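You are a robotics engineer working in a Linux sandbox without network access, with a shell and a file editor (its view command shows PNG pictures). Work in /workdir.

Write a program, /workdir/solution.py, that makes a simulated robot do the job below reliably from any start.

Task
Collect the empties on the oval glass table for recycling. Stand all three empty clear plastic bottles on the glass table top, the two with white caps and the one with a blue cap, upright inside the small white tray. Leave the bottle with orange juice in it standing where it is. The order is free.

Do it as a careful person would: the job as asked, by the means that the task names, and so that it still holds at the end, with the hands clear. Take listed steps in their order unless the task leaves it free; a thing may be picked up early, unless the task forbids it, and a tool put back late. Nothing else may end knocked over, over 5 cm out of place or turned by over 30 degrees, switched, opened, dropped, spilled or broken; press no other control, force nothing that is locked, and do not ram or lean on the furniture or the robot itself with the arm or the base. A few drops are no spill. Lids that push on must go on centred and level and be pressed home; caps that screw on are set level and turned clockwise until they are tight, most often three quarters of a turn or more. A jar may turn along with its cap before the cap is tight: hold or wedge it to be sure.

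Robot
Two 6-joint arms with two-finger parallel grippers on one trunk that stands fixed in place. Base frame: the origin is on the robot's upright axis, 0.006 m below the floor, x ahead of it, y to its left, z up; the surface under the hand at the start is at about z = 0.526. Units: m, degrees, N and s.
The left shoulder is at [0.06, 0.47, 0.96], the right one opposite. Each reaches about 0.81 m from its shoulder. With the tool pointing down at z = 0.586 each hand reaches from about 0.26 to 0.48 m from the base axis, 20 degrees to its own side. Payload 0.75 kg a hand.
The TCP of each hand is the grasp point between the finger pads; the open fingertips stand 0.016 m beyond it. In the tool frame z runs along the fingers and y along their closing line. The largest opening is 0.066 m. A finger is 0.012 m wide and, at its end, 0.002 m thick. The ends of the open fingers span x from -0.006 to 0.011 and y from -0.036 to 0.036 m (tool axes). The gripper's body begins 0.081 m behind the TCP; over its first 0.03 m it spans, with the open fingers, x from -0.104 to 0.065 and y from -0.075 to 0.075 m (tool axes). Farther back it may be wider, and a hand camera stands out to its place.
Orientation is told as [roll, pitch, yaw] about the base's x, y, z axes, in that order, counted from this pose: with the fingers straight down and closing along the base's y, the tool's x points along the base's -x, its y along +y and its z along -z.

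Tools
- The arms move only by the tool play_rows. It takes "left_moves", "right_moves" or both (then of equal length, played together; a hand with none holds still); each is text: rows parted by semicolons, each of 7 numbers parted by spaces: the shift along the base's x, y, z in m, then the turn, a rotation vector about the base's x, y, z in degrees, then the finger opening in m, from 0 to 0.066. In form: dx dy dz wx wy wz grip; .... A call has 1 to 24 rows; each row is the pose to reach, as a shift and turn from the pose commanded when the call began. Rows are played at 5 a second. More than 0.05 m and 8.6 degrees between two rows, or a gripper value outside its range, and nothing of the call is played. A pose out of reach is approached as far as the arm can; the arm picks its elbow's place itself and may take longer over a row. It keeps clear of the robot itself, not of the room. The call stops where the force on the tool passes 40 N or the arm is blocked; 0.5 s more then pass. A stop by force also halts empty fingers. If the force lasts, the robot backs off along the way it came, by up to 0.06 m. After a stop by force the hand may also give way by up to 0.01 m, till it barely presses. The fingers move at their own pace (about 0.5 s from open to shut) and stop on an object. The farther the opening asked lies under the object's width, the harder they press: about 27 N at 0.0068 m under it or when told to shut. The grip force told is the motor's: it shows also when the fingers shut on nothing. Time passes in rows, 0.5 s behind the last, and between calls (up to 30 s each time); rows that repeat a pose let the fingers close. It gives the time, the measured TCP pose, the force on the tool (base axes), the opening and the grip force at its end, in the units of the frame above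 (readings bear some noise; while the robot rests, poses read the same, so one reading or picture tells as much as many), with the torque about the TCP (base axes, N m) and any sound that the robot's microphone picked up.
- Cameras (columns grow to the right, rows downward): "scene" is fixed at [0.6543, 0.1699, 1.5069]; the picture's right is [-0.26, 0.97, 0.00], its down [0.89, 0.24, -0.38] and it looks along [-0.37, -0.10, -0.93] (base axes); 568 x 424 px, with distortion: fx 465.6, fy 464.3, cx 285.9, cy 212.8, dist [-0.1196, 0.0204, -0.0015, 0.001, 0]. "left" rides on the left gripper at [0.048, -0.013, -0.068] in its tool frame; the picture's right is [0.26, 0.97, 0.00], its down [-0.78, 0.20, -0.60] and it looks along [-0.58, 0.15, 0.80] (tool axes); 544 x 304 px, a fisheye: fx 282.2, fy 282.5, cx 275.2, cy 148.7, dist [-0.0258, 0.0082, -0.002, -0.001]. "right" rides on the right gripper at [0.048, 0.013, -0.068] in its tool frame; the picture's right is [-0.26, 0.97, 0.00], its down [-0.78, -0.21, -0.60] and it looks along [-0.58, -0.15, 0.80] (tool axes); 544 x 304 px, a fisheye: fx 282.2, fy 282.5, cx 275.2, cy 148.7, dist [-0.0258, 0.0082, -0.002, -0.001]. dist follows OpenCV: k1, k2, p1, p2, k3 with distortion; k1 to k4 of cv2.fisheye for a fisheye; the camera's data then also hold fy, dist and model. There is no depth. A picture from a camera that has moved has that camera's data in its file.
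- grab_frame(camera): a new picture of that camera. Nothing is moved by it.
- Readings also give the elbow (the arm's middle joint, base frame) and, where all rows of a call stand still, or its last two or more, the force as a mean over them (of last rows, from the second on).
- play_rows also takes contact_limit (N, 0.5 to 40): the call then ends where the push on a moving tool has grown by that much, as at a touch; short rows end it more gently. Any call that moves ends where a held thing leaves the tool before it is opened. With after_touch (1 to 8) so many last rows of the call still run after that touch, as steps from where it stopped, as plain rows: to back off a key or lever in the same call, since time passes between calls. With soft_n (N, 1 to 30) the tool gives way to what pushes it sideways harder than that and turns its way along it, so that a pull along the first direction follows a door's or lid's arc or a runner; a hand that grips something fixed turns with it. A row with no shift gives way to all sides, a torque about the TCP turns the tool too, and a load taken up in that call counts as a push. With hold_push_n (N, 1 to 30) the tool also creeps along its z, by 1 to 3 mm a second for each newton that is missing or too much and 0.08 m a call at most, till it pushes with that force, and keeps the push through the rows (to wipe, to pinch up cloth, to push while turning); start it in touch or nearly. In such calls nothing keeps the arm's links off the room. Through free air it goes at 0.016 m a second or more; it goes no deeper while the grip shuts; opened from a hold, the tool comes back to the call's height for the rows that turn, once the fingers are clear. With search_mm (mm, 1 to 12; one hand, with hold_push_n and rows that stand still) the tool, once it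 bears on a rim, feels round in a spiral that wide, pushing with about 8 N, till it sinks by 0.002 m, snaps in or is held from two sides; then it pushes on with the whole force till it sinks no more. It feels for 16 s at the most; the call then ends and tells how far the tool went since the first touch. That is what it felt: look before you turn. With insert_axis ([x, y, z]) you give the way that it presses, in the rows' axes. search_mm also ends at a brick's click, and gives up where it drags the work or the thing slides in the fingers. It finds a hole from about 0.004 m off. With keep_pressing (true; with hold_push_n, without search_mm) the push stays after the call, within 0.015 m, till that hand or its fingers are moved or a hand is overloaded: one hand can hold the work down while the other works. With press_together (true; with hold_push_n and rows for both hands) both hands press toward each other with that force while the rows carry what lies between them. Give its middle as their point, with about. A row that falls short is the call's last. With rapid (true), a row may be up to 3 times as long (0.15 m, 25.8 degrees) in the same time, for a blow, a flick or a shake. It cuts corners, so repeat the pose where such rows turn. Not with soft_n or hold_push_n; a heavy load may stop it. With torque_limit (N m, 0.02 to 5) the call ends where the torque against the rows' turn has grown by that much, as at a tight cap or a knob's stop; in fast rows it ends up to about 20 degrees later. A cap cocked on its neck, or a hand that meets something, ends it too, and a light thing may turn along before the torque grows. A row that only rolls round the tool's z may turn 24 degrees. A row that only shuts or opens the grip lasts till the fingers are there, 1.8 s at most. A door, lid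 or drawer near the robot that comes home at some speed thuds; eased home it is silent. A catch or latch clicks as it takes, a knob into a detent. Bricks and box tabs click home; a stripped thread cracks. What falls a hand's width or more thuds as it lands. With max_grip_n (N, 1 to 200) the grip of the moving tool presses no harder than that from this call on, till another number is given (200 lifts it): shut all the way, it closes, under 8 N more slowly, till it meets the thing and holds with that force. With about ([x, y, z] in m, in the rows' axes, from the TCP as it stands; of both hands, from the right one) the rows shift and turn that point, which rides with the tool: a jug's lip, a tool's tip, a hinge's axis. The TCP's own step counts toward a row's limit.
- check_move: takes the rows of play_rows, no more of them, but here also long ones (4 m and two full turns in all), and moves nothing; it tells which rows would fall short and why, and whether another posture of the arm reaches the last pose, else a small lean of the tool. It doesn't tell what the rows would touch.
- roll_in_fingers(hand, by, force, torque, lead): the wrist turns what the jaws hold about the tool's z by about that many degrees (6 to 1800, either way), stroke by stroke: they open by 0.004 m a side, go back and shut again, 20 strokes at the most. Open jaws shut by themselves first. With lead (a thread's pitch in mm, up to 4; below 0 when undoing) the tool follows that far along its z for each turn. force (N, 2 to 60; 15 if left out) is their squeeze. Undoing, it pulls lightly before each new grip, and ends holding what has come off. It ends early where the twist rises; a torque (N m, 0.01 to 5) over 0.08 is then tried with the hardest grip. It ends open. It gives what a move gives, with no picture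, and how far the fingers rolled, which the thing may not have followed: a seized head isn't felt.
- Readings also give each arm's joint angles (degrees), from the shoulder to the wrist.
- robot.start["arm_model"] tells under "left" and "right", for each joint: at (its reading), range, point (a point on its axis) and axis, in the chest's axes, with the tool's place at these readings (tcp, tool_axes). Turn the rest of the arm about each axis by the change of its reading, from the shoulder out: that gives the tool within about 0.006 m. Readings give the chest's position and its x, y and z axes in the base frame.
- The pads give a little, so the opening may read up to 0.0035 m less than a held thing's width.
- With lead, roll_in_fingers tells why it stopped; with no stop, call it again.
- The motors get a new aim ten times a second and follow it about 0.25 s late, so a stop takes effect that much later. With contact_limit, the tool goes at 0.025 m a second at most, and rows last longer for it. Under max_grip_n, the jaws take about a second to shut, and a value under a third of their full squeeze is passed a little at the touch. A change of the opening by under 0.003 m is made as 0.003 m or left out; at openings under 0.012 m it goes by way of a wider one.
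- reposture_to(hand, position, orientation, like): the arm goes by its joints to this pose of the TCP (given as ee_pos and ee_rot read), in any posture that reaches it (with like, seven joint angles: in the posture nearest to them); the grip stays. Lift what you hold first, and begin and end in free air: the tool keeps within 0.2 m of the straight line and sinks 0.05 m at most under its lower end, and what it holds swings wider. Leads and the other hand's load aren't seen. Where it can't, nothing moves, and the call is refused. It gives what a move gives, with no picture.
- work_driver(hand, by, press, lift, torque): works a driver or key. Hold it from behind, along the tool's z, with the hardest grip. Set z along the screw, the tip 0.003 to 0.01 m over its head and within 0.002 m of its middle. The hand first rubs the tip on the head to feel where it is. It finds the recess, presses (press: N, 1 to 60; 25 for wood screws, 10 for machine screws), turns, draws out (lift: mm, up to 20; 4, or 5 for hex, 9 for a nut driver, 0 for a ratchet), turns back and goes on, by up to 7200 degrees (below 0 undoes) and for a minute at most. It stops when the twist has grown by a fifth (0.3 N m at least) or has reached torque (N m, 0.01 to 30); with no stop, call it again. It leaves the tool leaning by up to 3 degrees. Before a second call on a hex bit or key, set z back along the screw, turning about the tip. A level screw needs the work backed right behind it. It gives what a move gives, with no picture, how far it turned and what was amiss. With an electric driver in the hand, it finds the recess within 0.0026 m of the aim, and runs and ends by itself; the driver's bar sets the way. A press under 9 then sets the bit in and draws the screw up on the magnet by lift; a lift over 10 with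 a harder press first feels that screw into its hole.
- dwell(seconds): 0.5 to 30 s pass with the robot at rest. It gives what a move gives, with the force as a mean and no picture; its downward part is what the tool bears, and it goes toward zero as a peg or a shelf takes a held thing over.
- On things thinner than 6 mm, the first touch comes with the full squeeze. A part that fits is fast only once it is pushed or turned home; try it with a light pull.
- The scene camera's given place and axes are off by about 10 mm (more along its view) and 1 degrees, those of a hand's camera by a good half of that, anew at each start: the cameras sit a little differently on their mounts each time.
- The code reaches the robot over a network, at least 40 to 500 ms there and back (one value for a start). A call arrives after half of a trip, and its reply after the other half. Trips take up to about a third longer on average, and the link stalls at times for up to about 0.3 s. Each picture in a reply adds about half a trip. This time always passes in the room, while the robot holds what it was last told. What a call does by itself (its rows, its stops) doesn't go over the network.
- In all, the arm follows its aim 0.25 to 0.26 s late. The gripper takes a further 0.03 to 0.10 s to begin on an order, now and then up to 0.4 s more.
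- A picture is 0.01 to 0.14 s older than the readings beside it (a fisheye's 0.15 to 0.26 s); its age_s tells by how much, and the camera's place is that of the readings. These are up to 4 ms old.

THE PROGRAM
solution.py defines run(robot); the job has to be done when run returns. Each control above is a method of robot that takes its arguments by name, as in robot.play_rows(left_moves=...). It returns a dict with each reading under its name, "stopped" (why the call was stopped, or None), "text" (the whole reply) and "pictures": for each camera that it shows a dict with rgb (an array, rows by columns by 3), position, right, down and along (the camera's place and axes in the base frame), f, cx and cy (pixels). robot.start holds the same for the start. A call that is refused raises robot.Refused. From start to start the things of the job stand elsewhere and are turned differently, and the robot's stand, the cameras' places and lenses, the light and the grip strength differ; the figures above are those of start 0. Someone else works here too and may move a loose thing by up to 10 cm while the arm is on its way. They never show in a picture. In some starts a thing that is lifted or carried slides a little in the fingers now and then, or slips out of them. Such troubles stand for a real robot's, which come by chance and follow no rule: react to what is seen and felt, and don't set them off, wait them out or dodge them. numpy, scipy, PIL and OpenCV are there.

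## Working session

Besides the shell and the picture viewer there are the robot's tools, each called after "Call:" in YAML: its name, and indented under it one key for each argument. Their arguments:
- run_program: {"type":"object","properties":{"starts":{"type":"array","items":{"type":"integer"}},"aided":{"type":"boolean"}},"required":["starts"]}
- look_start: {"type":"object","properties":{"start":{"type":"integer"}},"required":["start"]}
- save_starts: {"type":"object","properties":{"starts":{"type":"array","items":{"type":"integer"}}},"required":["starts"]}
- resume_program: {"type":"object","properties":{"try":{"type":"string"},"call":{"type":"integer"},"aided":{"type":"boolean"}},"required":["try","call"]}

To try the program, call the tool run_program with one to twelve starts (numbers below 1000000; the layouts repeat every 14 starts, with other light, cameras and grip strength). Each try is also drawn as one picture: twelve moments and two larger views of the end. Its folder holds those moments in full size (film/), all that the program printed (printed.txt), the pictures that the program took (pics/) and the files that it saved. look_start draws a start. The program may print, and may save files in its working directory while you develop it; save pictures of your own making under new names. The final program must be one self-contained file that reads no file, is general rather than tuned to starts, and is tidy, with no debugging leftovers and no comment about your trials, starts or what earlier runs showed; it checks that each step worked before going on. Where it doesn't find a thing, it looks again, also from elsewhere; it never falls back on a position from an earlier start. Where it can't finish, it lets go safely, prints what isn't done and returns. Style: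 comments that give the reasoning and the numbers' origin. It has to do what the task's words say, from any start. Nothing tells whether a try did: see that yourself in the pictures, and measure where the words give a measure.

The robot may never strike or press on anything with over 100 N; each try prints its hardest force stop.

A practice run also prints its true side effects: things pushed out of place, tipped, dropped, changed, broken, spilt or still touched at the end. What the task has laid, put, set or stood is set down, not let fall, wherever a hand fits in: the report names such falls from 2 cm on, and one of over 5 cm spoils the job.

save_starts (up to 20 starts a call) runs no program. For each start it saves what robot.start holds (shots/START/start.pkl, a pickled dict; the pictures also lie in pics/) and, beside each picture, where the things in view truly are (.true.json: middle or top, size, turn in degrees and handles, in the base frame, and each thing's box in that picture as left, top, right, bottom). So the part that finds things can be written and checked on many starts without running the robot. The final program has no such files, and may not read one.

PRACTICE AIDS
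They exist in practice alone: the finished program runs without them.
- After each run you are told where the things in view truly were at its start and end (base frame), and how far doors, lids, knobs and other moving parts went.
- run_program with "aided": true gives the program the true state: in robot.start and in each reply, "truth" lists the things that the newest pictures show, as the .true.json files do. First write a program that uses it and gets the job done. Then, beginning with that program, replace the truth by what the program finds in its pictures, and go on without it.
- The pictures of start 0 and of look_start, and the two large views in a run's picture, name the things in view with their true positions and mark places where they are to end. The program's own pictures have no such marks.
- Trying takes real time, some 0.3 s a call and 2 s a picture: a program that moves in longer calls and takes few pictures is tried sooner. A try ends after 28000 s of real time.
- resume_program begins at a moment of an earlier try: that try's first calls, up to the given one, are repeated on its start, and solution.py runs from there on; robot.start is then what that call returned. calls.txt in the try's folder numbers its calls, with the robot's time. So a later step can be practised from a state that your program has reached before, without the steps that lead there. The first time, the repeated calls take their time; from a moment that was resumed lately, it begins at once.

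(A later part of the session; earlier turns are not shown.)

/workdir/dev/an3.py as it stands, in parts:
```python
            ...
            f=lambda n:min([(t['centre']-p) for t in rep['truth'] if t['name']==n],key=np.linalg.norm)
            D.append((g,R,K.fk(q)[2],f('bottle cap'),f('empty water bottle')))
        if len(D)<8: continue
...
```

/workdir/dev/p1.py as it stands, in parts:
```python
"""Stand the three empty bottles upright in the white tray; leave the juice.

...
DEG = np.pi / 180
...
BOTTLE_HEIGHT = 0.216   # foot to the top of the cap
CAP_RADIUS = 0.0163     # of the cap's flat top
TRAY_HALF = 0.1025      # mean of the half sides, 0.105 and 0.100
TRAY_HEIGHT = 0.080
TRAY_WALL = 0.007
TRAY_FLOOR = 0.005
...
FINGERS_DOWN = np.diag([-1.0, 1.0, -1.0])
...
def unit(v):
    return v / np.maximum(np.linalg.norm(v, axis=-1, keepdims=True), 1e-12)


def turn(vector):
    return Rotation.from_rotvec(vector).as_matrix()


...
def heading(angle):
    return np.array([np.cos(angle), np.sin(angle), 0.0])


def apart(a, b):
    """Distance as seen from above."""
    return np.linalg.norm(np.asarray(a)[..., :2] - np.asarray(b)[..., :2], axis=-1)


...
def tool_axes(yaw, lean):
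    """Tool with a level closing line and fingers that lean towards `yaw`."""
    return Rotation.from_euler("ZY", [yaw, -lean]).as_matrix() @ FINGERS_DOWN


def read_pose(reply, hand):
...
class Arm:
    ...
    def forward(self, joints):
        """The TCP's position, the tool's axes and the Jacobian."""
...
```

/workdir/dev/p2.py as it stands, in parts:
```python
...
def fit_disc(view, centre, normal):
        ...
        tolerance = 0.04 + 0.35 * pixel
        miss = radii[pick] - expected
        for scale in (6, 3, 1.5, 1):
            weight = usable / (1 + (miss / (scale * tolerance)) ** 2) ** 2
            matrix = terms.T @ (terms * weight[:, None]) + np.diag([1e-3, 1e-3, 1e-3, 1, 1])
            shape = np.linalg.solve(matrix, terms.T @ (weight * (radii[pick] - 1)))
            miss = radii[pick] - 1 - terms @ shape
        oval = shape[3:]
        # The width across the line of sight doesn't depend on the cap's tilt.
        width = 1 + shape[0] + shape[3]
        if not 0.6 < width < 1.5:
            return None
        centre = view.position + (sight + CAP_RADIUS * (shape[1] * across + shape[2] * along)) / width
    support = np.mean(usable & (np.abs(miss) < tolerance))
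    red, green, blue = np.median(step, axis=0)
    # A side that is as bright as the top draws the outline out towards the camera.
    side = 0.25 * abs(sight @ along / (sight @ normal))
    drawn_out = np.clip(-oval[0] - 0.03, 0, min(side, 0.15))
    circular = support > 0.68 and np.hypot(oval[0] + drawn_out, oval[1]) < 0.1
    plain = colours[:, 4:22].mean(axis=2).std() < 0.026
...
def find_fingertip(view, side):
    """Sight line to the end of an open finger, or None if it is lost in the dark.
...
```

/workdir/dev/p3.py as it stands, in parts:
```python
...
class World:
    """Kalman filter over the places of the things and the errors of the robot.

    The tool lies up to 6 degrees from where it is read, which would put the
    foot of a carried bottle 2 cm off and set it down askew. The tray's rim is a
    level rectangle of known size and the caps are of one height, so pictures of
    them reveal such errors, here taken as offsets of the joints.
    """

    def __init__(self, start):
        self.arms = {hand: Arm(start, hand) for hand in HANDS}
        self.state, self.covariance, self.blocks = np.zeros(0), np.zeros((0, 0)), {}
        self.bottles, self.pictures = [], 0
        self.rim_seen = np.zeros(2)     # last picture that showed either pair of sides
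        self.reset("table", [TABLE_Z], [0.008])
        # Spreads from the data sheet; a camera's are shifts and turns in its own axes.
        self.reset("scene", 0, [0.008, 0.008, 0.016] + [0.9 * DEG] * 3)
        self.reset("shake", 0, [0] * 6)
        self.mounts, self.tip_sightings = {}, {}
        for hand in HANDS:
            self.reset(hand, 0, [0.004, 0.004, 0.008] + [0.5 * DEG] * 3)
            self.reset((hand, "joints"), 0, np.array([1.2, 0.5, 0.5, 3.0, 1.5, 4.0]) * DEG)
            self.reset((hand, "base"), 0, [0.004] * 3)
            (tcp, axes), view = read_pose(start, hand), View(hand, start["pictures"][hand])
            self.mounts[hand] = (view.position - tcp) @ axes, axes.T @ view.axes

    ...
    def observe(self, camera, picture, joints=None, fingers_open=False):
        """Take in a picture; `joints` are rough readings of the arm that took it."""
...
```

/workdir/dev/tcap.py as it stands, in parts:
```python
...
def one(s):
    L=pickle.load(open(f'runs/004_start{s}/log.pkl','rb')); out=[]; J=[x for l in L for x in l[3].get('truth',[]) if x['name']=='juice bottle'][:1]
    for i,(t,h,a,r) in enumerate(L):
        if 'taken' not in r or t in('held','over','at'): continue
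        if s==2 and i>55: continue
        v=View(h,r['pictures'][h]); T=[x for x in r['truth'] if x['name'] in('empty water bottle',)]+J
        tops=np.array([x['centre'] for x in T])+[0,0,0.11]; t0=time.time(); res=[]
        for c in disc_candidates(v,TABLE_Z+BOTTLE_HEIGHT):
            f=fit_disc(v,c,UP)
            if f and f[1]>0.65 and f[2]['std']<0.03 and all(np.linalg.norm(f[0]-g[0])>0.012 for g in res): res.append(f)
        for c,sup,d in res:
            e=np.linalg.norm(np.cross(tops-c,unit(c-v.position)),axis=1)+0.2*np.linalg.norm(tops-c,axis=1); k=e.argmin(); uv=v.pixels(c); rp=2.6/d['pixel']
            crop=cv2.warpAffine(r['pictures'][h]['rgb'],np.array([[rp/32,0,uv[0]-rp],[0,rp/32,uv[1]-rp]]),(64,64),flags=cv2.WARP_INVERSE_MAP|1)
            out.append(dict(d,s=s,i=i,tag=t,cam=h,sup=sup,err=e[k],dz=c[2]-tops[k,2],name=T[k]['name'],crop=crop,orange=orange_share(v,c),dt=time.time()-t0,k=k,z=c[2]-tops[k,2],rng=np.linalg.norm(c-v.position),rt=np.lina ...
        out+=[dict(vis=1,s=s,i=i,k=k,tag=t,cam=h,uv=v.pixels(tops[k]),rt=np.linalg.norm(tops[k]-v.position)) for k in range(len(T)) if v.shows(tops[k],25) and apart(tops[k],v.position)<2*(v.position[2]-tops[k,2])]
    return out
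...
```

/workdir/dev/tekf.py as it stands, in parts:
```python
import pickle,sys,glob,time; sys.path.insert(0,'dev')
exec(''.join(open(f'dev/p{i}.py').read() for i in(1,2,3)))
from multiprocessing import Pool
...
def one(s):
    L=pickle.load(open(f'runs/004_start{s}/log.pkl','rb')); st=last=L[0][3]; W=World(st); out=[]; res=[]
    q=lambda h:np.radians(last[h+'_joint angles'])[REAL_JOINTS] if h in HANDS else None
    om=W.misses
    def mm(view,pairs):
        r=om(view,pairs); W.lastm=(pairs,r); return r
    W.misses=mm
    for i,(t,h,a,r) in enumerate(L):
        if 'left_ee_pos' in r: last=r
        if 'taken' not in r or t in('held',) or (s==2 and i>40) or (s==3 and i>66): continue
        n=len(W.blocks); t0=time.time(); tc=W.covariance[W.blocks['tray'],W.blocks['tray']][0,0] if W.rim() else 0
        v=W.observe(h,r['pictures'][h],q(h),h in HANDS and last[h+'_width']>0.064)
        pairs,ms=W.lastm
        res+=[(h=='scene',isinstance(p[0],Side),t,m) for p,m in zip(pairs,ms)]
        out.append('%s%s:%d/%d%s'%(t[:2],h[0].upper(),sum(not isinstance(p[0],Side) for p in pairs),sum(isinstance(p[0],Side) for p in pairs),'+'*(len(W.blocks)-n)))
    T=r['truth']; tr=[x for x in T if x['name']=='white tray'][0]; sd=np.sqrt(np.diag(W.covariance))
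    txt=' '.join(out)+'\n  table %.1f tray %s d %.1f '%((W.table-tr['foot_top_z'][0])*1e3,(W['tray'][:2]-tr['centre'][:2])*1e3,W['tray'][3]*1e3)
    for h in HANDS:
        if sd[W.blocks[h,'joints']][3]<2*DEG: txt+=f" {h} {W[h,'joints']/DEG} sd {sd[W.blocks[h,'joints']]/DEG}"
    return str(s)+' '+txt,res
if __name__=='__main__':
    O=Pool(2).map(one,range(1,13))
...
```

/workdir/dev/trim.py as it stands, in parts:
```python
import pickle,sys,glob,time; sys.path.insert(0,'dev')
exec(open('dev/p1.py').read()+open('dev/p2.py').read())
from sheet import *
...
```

```bash
cd /workdir && cat > dev/tcal.py <<'E'
import pickle,sys,glob,time,os; sys.path.insert(0,'dev')
exec(''.join(open(f'dev/p{i}.py').read() for i in(1,2,3)))
from multiprocessing import Pool
from scipy.optimize import least_squares
from scipy.sparse import lil_matrix
cv2.setNumThreads(1); np.set_printoptions(precision=2,suppress=True,linewidth=170)
def one(s):
    L=pickle.load(open(f'runs/004_start{s}/log.pkl','rb')); st=last=L[0][3]; W=World(st); obs=[]
    J=[x for l in L for x in l[3].get('truth',[]) if x['name']=='juice bottle'][:1]
    q=lambda h:np.radians(last[h+'_joint angles'])[REAL_JOINTS] if h in HANDS else None
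    om=W.misses
    def mm(view,pairs):
        r=om(view,pairs); W.lastm=(pairs,r); return r
    W.misses=mm
    for i,(t,h,a,r) in enumerate(L):
        if 'left_ee_pos' in r: last=r
        if 'taken' not in r or t in('held',) or (s==2 and i>40) or (s==3 and i>66): continue
        op=h in HANDS and last[h+'_width']>0.064
        v=W.observe(h,r['pictures'][h],q(h),op); T=r['truth']
        tr=[x for x in T if x['name']=='white tray']; C=[x for x in T if x['name']=='bottle cap' and x['tilt']==0]
        if not tr: continue
        tr=tr[0]; caps=[];sides=[];tips=[]
        for seen,th in W.lastm[0]:
            if isinstance(seen,Side):
                k=int(round((seen.facing-tr['yaw']*DEG)/(np.pi/2)))%4; sides.append((k,seen.rays,seen.weight))
            elif t not in('leave','over') or h=='scene':
                p=v.position+v.axes@seen.local; c=min([x['centre'] for x in C+J],key=lambda c:apart(c,p))
                if apart(c,p)<0.055: caps.append((np.r_[c[:2],tr['foot_top_z'][0]],seen.local,seen.blue))
        if op and t in('high','tray'):
            v.position,v.axes=W.mounts[h]; tips=[(k,find_fingertip(v,k)) for k in(-1,1)]; tips=[x for x in tips if x[1] is not None]
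        obs.append(dict(cam=h,tag=t,told=v.told,q=v.joints,f=v.focal[0],caps=caps,sides=sides,tips=tips,tr=tr,i=i))
    return dict(obs=obs,arms=W.arms,mounts=W.mounts)
if __name__=='__main__':
    if len(sys.argv)>1: pickle.dump(Pool(2).map(one,range(1,13)),open('my/cal.pkl','wb'))
    D=pickle.load(open('my/cal.pkl','rb'))
    sp=np.r_[[0.008,0.008,0.016]+[0.9*DEG]*3,np.tile(np.r_[0.004,0.004,0.008,[0.5*DEG]*3,np.array([1.2,.5,.5,3,1.5,4])*DEG,[0.004]*3],2),0.3*DEG,0.0003,.0003,.0003]
    def res(g,x,d,info=None):
        out=[x/sp]
        for o in d['obs']:
            h=o['cam']; p,A=o['told']; e=x[:6]
            if h in HANDS:
                b=x[6+15*HANDS.index(h):]; e=b[:6]; tcp,R,_=d['arms'][h].forward(o['q']+b[6:12]); p=tcp+b[12:15]+R@d['mounts'][h][0]; A=R@d['mounts'][h][1]
            p,A=p+A@e[:3],A@turn(e[3:])
            for c,loc,blue in o['caps']:
                l=(c+UP*(0.216+g[0]*1e-3+x[-1])-p)@A; dist=np.linalg.norm(l); px=dist/o['f']; s=0.0005+0.5*px
                out.append(np.r_[(unit(l)-unit(loc))[:2]*dist/s,(CAP_RADIUS*dist/np.linalg.norm(loc)-0.016-g[1]*1e-3-g[2]*min(px,0.001))/(0.6*s)])
                if info is not None: info.append(('cap',o['tag'],out[-1],dist,CAP_RADIUS*dist/np.linalg.norm(loc),blue))
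            for k,rays,w in o['sides']:
                c=np.r_[o['tr']['centre'][:2],o['tr']['foot_top_z'][1]+g[3]*1e-3]+x[-3:]; rays=rays@A.T; dist=(c[2]-p[2])/rays[:,2]; px=dist/o['f']
                u=(p+rays*dist[:,None]-c)@heading(o['tr']['yaw']*DEG+x[-4]+k*np.pi/2)
                out.append((u-0.1025-g[4]*1e-3-g[5]*px-(0.0025+g[6]*1e-3)*(-1)**k)/((0.0005+.5*px)*np.sqrt(35/w)))
                if info is not None: info.append(('side',o['tag'],out[-1]))
            for k,ray in o['tips']:
                l=(((FINGERTIP+g[7:10]*1e-3)*[1,k,1]-d['mounts'][h][0])@d['mounts'][h][1]-e[:3])@turn(e[3:]); out.append((unit(l)-ray)[:2]*o['f']/2)
                if info is not None: info.append(('tip',h,out[-1]))
        r=np.concatenate(out); r[40:]=np.sign(r[40:])*np.sqrt(4*np.log1p(r[40:]**2/4)); return r
    g=np.zeros(10); X=np.zeros((12,40))
    for it in range(14):
        H=np.eye(10)*1e-2; b=g*1e-2; parts=[]
        for x,d in zip(X,D):
            r=res(g,x,d); Jx=np.array([(res(g,x+e*sp*1e-4,d)-r)/1e-4 for e in np.eye(40)]).T; Jg=np.array([(res(g+e*1e-3,x,d)-r)/1e-3 for e in np.eye(10)]).T
            Ai=np.linalg.inv(Jx.T@Jx); B=Jx.T@Jg; H+=Jg.T@Jg-B.T@Ai@B; b=b+Jg.T@r-B.T@Ai@Jx.T@r; parts.append((Ai,B,Jx.T@r))
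        dg=-np.linalg.solve(H,b)*(it>5); a=0.15 if it<4 else 0.5; g+=a*dg
        for x,(Ai,B,c) in zip(X,parts): x-=a*sp*(Ai@(c+B@dg))
    print('g',g,'\nsd',np.sqrt(np.diag(np.linalg.inv(H))))
    info=[]; [res(g,x,d,info) for x,d in zip(X,D)]
    for k in sorted({i[:2] for i in info}):
        M=np.array([i[2] for i in info if i[:2]==k]); print(k,len(M),M.mean(0),M.std(0))
    C=np.array([i[3:] for i in info if i[0]=='cap'],float)
    for a,b in zip([0,.1,.16,.25,.4,.7],[.1,.16,.25,.4,.7,2]): print(a,[np.percentile(C[(C[:,0]>a)&(C[:,0]<b)&(C[:,2]==bl),1],[5,25,50,75,95])*1e3 for bl in(0,1)])
    A=np.array([x[6+15*k:21+15*k] for x in X for k in(0,1) if abs(x[6+15*k])>1e-9]); u=np.r_[[1e3]*3,[1/DEG]*9,[1e3]*3]
    print(A.mean(0)*u,'\n',A.std(0)*u,'\n',X[:,:6].mean(0)*u[:6],X[:,:6].std(0)*u[:6])
E
time python3 dev/tcal.py 1
```

```text
g [ 1.43 -0.11  0.5   0.22  4.5  -0.06 -0.06  2.39 -0.72 -4.78] 
sd [1.27 0.11 0.14 1.29 0.18 0.11 0.05 1.67 1.1  2.85]
('cap', 'at') 38 [-0.27  3.42  0.12] [ 2.09 11.22  0.83]
('cap', 'end') 13 [-0.1  0.2  0. ] [0.18 0.52 0.2 ]
('cap', 'full') 30 [ 0.02 -0.2   0.22] [1.88 1.29 0.72]
('cap', 'high') 55 [-0.61 -0.86  0.14] [11.58  6.38  1.33]
('cap', 'near') 43 [-0.14  0.93 -0.27] [1.61 5.76 1.86]
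('cap', 'over') 82 [ 0.01  0.01 -0.09] [0.32 0.36 0.22]
('cap', 'scene') 20 [-0.   -0.05  0.04] [0.27 0.17 0.23]
('cap', 'tray') 12 [-0.07 -0.08  0.01] [3.41 1.32 0.29]
('side', 'at') 57 [-0.12 -0.08] [1.02 0.98]
('side', 'end') 40 [-0.  0.] [0.19 0.22]
('side', 'full') 35 [0.69 0.59] [2.06 2.04]
('side', 'high') 83 [0.53 0.52] [1.71 1.79]
('side', 'leave') 93 [0.17 0.19] [1.43 1.29]
('side', 'near') 64 [-0.08 -0.03] [1.2  1.13]
('side', 'over') 186 [-0.19 -0.13] [0.57 0.46]
('side', 'scene') 47 [-0.09 -0.03] [0.67 0.48]
('side', 'tray') 47 [-0.45 -0.45] [1.85 1.77]
('tip', 'left') 34 [0.04 0.02] [0.31 0.35]
('tip', 'right') 51 [ 0.   -0.04] [0.44 0.43]
0 [array([15.52, 15.93, 16.1 , 16.22, 16.5 ]), array([15.88, 15.98, 16.23, 16.33, 16.5 ])]
0.1 [array([15.62, 15.81, 16.02, 16.1 , 16.21]), array([15.63, 15.72, 16.05, 16.14, 18.9 ])]
0.16 [array([16.  , 16.21, 16.34, 16.48, 16.73]), array([15.64, 16.14, 16.31, 16.42, 16.7 ])]
0.25 [array([15.33, 16.3 , 16.64, 16.73, 16.92]), array([14.87, 16.09, 16.42, 16.49, 16.64])]
0.4 [array([14.77, 16.27, 16.31, 16.45, 16.49]), array([15.9, 15.9, 15.9, 15.9, 15.9])]
0.7 [array([16.12, 16.23, 16.38, 16.49, 16.65]), array([15.95, 16.04, 16.18, 16.31, 16.41])]
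[-0.59  1.17 -0.86  0.01  0.15  0.03 -0.06  0.02 -0.1   0.84 -0.05  0.52  1.22 -0.99 -0.03] 
 [3.14 2.83 4.12 0.46 0.3  0.29 0.96 0.34 0.29 2.32 1.42 2.03 3.59 2.31 2.98] 
 [ 1.87  1.11 -2.82 -0.15  0.21 -0.25] [ 3.6   4.23 14.3   0.5   0.64  0.48]
real	1m21.049s
user	2m13.716s
sys	0m2.239s
```

```bash
cd /workdir && sed -i 's/g=np.zeros(10); X/g=np.array([0,0,.4,0,4.5,0,0,0,0,0]); X/; s/for it in range(14)/for it in range(22)/; s/M.mean(0),M.std(0))/np.median(M,0),1.48*np.median(abs(M),0),(abs(M).max(1)>4).sum())/; s/a=0.15 if it<4 else 0.5/a=1 if it<3 else 0.6/; s/r\[40:\]=np.sign(r\[40:\])\*np.sqrt(4\*np.log1p(r\[40:\]\*\*2\/4))/K=1e4 if it<3 else 100 if it<6 else 4; r[40:]=np.sign(r[40:])*np.sqrt(K*np.log1p(r[40:]**2\/K))/; s/H=np.eye(10)\*1e-2; b=g\*1e-2/H=np.diag([1e-2]*7+[1]*3); b=H@g/' dev/tcal.py && time python3 dev/tcal.py
```

```text
g [ 1.02 -0.12  0.51 -0.18  4.57 -0.08 -0.06  0.17  0.79 -0.64] 
sd [1.26 0.11 0.14 1.28 0.18 0.11 0.05 0.65 0.36 0.84]
('cap', 'at') 38 [-0.12  0.25  0.2 ] [0.76 0.65 0.78] 6
('cap', 'end') 13 [-0.1  -0.02 -0.01] [0.2  0.29 0.18] 0
('cap', 'full') 30 [ 0.2  -0.01  0.42] [1.68 1.12 0.71] 1
('cap', 'high') 55 [ 0.24 -0.12  0.11] [1.36 1.46 0.37] 10
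('cap', 'near') 43 [-0.06  0.08 -0.22] [0.83 0.84 0.48] 6
('cap', 'over') 82 [ 0.   -0.03 -0.1 ] [0.24 0.25 0.24] 0
('cap', 'scene') 20 [ 0.01 -0.02  0.06] [0.24 0.15 0.16] 0
('cap', 'tray') 12 [-0.46  0.35 -0.02] [1.46 1.3  0.24] 2
('side', 'at') 57 [-0.19 -0.08] [0.77 0.67] 1
('side', 'end') 40 [-0.03 -0.01] [0.16 0.22] 0
('side', 'full') 35 [0.34 0.3 ] [1.43 1.38] 3
('side', 'high') 83 [0.29 0.17] [1.21 1.32] 4
('side', 'leave') 93 [0.24 0.26] [0.52 0.58] 1
('side', 'near') 64 [-0.04  0.02] [0.69 0.7 ] 1
('side', 'over') 186 [-0.08 -0.05] [0.22 0.21] 0
('side', 'scene') 47 [0.   0.01] [0.16 0.18] 1
('side', 'tray') 47 [-0.15 -0.08] [0.74 0.65] 2
('tip', 'left') 34 [0.01 0.03] [0.35 0.37] 0
('tip', 'right') 51 [-0.04 -0.01] [0.36 0.27] 0
0 [array([15.54, 15.9 , 16.1 , 16.22, 16.51]), array([15.89, 15.99, 16.21, 16.32, 16.48])]
0.1 [array([15.6 , 15.81, 16.  , 16.1 , 16.21]), array([15.63, 15.71, 16.06, 16.15, 18.91])]
0.16 [array([15.99, 16.2 , 16.34, 16.47, 16.73]), array([15.64, 16.16, 16.3 , 16.42, 16.69])]
0.25 [array([15.33, 16.3 , 16.64, 16.73, 16.92]), array([14.87, 16.09, 16.4 , 16.49, 16.63])]
0.4 [array([14.77, 16.27, 16.32, 16.45, 16.49]), array([15.9, 15.9, 15.9, 15.9, 15.9])]
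0.7 [array([16.12, 16.23, 16.38, 16.49, 16.65]), array([15.95, 16.04, 16.18, 16.31, 16.41])]
[-0.57  0.89 -0.65  0.01  0.15  0.03 -0.1   0.02 -0.08  0.83 -0.07  0.5   1.32 -0.97 -0.01] 
 [3.14 2.94 4.3  0.45 0.31 0.29 0.96 0.34 0.3  2.33 1.42 2.04 3.6  2.31 2.95] 
 [ 1.88  1.18 -2.51 -0.15  0.21 -0.25] [ 3.62  4.25 14.29  0.5   0.64  0.49]
real	0m38.201s
user	0m40.612s
sys	0m0.036s
```

```bash
cd /workdir && python3 - <<'E'
s=open('dev/p1.py').read()
s=s.replace("CAP_RADIUS = 0.0163     #","CAP_RADIUS = 0.016      #").replace("TRAY_HALF = 0.1025      # mean of the half sides, 0.105 and 0.100","TRAY_HALF = 0.107       # at the rim's outer edge; the sides differ by 1 cm").replace("TRAY_WALL = 0.007","TRAY_WALL = 0.009")
s=s.replace('''    """Tool with a level closing line and fingers that lean towards `yaw`."""
    return Rotation.from_euler("ZY", [yaw, -lean]).as_matrix() @ FINGERS_DOWN''','''    """Tool with a level closing line and fingers that lean towards `yaw`."""
    angles = np.stack(np.broadcast_arrays(yaw, -lean), axis=-1)
    turns = Rotation.from_euler("ZY", angles.reshape(-1, 2)).as_matrix()
    return turns.reshape(angles.shape[:-1] + (3, 3)) @ FINGERS_DOWN''')
open('dev/p1.py','w').write(s)
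s=open('dev/p2.py').read()
s=s.replace('''        # The width across the line of sight doesn't depend on the cap's tilt.
        width = 1 + shape[0] + shape[3]
''','''        # The width across the line of sight doesn't depend on the cap's tilt.
        # From afar, the blur adds the cap's bevel to it.
        width = 1 + shape[0] + shape[3] - min(0.35 * pixel, 0.024)
''')
open('dev/p2.py','w').write(s)
s=open('dev/p3.py').read()
s=s.replace("[0.008, 0.008, 0.016] + [0.9 * DEG]","[0.007, 0.007, 0.016] + [0.8 * DEG]").replace("[0.004, 0.004, 0.008] + [0.5 * DEG]","[0.004, 0.004, 0.006] + [0.45 * DEG]").replace("[1.2, 0.5, 0.5, 3.0, 1.5, 4.0]","[1.2, 0.4, 0.4, 3.0, 1.8, 3.5]")
open('dev/p3.py','w').write(s)
import pickle,numpy as np
np.set_printoptions(precision=1,suppress=True,linewidth=170)
for s in(1,4,7,10):
    L=pickle.load(open(f'runs/004_start{s}/log.pkl','rb'))
    for i,(t,h,a,r) in enumerate(L):
        if t=='low':
            S=[l[3] for l in L[i:i+9]]; print(np.diff([x[h+'_ee_pos'][2] for x in S])*1e3,np.array([x[h+'_force'][2] for x in S]))
E
python3 dev/tekf.py | grep -v "scS" | cut -c1-150
```

```text
[-3.1 -3.2 -3.7 -4.3 -5.6 -2.9 -0.2  0. ] [ 2.9  4.8  4.3  3.2  4.3  5.7  7.2 10.7 11.7]
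[-3.6 -4.2 -4.4 -2.8 -4.5  0.2 -0.2  0.1] [ 4.1  4.5  4.3  5.5  4.8  5.1  8.3 10.3 13.1]
[-4.3 -3.7 -5.7 -3.  -4.7 -0.5 -0.1  0.1] [ 4.   4.9  4.7  5.2  5.1  5.4  8.3 13.1 15.9]
[-5.1 -4.4 -4.  -3.7 -3.3 -2.   0.4  0.2] [ 3.4  5.1  5.1  6.4  5.4  6.2  9.8 11.6 11.6]
[-4.4 -5.7 -3.5 -4.  -2.9  0.2  0.2  0.1] [ 5.1  6.1  6.5  6.5  7.2 10.2 15.2 22.8 24.9]
[-4.4 -4.  -4.4 -4.3 -0.8 -0.1  0.1  0. ] [ 5.4  6.7  6.9  6.   7.  13.8 15.7 21.3 25.4]
[-5.3 -4.1 -3.6 -4.2 -2.4 -0.1  0.1  0.1] [ 6.1  6.6  6.1  6.4  6.7 13.3 23.4 28.2 33.9]
[-3.8 -3.6 -4.5 -4.1 -0.7 -0.3  0.3 -0.4] [ 7.2  7.3  8.   8.5  7.5 23.9 31.5  3.8 14.9]
[-5.1 -3.8 -4.1 -3.9 -1.4 -0.1 -1.2  0.2] [ 7.7  7.4  6.5  8.   8.6 22.7 37.6 -1.2 17.7]
[-5.3 -2.7 -3.9 -3.5 -1.9 -0.4 -1.   0.5] [ 6.8  7.3  7.   7.3  5.9 15.4 26.2 36.8  1.3]
[-5.6 -5.  -5.6 -2.7 -0.7 -0.2  0.2 -0.2] [ 4.8  5.   5.4  6.5  5.6 11.7 18.5 21.8 26.4]
[-4.8 -3.2 -5.1 -4.3 -1.5 -0.3  0.  -0.4] [ 5.8  5.8  6.5  5.7  6.1 13.7 20.1 26.2 31.1]
  table -8.6 tray [-9.7 -4.2] d -2.7  right [-1.   0.8  0.5  2.3  1.2  0.3] sd [0.6 0.2 0.2 0.2 0.4 0.5]
  table 0.8 tray [ 24.1 -37.1] d -2.2  left [ 1.7 -0.3 -0.2 -0.6 -4.7 -0.7] sd [0.9 0.4 0.4 0.9 0.7 1.6] right [-1.3 -0.2  0.   2.5  1.7  4.7] sd [0.6
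  table -5.8 tray [-1.5 -4.3] d -2.6  left [-1.3  0.2  0.4  4.8 -1.3 -1.3] sd [0.6 0.2 0.3 0.2 0.5 0.5]
  table 1.6 tray [5.5 5. ] d -2.7  left [ 0.1 -0.3 -0.2 -1.3 -0.2  2.1] sd [0.4 0.2 0.3 0.3 0.5 0.5] right [ 0.1 -0.5 -0.2  0.2 -0.3  3.5] sd [0.4 0.3
  table 1.5 tray [ 4.2 -4.1] d 2.2  left [ 0.4 -0.   0.1 -0.  -1.9  1.2] sd [0.4 0.3 0.4 0.4 0.6 0.7] right [ 1.1 -0.4  0.1 -2.6 -1.3 -1.2] sd [0.4 0.
  table -4.6 tray [-2.2  1.1] d 2.5  left [ 0.2  0.1  0.3  0.2 -0.3  0.1] sd [0.4 0.2 0.3 0.3 0.5 0.5] right [-0.3  0.2  0.   1.1  1.   1.4] sd [0.4 0
  table 7.2 tray [ 1.2 -3.5] d 2.5  left [ 0.3 -0.9 -0.2  0.8  1.3  1.9] sd [0.6 0.2 0.3 0.2 0.5 0.4]
  table 3.1 tray [ 1.  -2.5] d -2.6  right [ 0.1 -0.1  0.2 -1.5  0.5  3.3] sd [0.6 0.2 0.2 0.2 0.4 0.4]
  table 0.8 tray [-2.1  0.1] d 2.3  right [-1.6  0.1 -0.   5.1  0.5 -2.3] sd [0.5 0.2 0.2 0.1 0.4 0.4]
  table 0.3 tray [-4.  1.] d 2.4  left [ 1.4 -0.2  0.1 -3.8  1.2 -0.6] sd [0.6 0.2 0.3 0.3 0.5 0.5]
  table -3.0 tray [ -1.9 -10.1] d 2.5  right [-1.2  0.6  0.3  1.4 -0.7 -2.9] sd [0.6 0.2 0.2 0.2 0.4 0.5]
  table -3.4 tray [-2.8  1.6] d 2.6  right [-1.3  0.   0.   3.5  1.8 -1.3] sd [0.6 0.2 0.3 0.2 0.5 0.4]
0 0 at 37 [-0.03 -0.15 -0.15] [0.48 0.72 2.26]
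0 0 full 33 [-0.22 -0.17  0.36] [0.57 0.57 0.71]
0 0 high 56 [ 0.   -0.41 -0.02] [0.68 2.11 1.41]
0 0 leave 55 [-0.15 -0.48  1.45] [0.83 0.67 1.06]
0 0 near 43 [-0.04 -0.26 -0.08] [0.74 0.59 1.07]
0 0 over 23 [-0.18 -0.06 -0.13] [0.84 1.14 1.52]
0 0 tray 14 [-0.02 -0.53 -0.42] [0.78 0.93 1.45]
0 1 at 56 [-0.06 -0.01] [0.39 0.4 ]
0 1 full 40 [0.18 0.1 ] [0.53 0.52]
0 1 high 86 [0.17 0.14] [0.44 0.46]
0 1 leave 95 [-0.01 -0.03] [0.41 0.41]
0 1 near 64 [-0.12 -0.05] [0.36 0.42]
0 1 over 72 [-0.31 -0.2 ] [0.6  0.48]
0 1 tray 48 [-0.01  0.02] [0.48 0.45]
1 0 end 40 [ 0.01  0.14 -0.13] [0.51 0.48 0.28]
1 0 over 82 [-0.01  0.13 -0.03] [0.34 0.39 0.22]
1 0 scene 48 [-0.01 -0.    0.04] [0.02 0.03 0.23]
1 1 end 40 [-0.07  0.03] [0.23 0.23]
1 1 over 118 [-0.01  0.01] [0.19 0.19]
1 1 scene 46 [-0.06 -0.05] [0.16 0.14]
```

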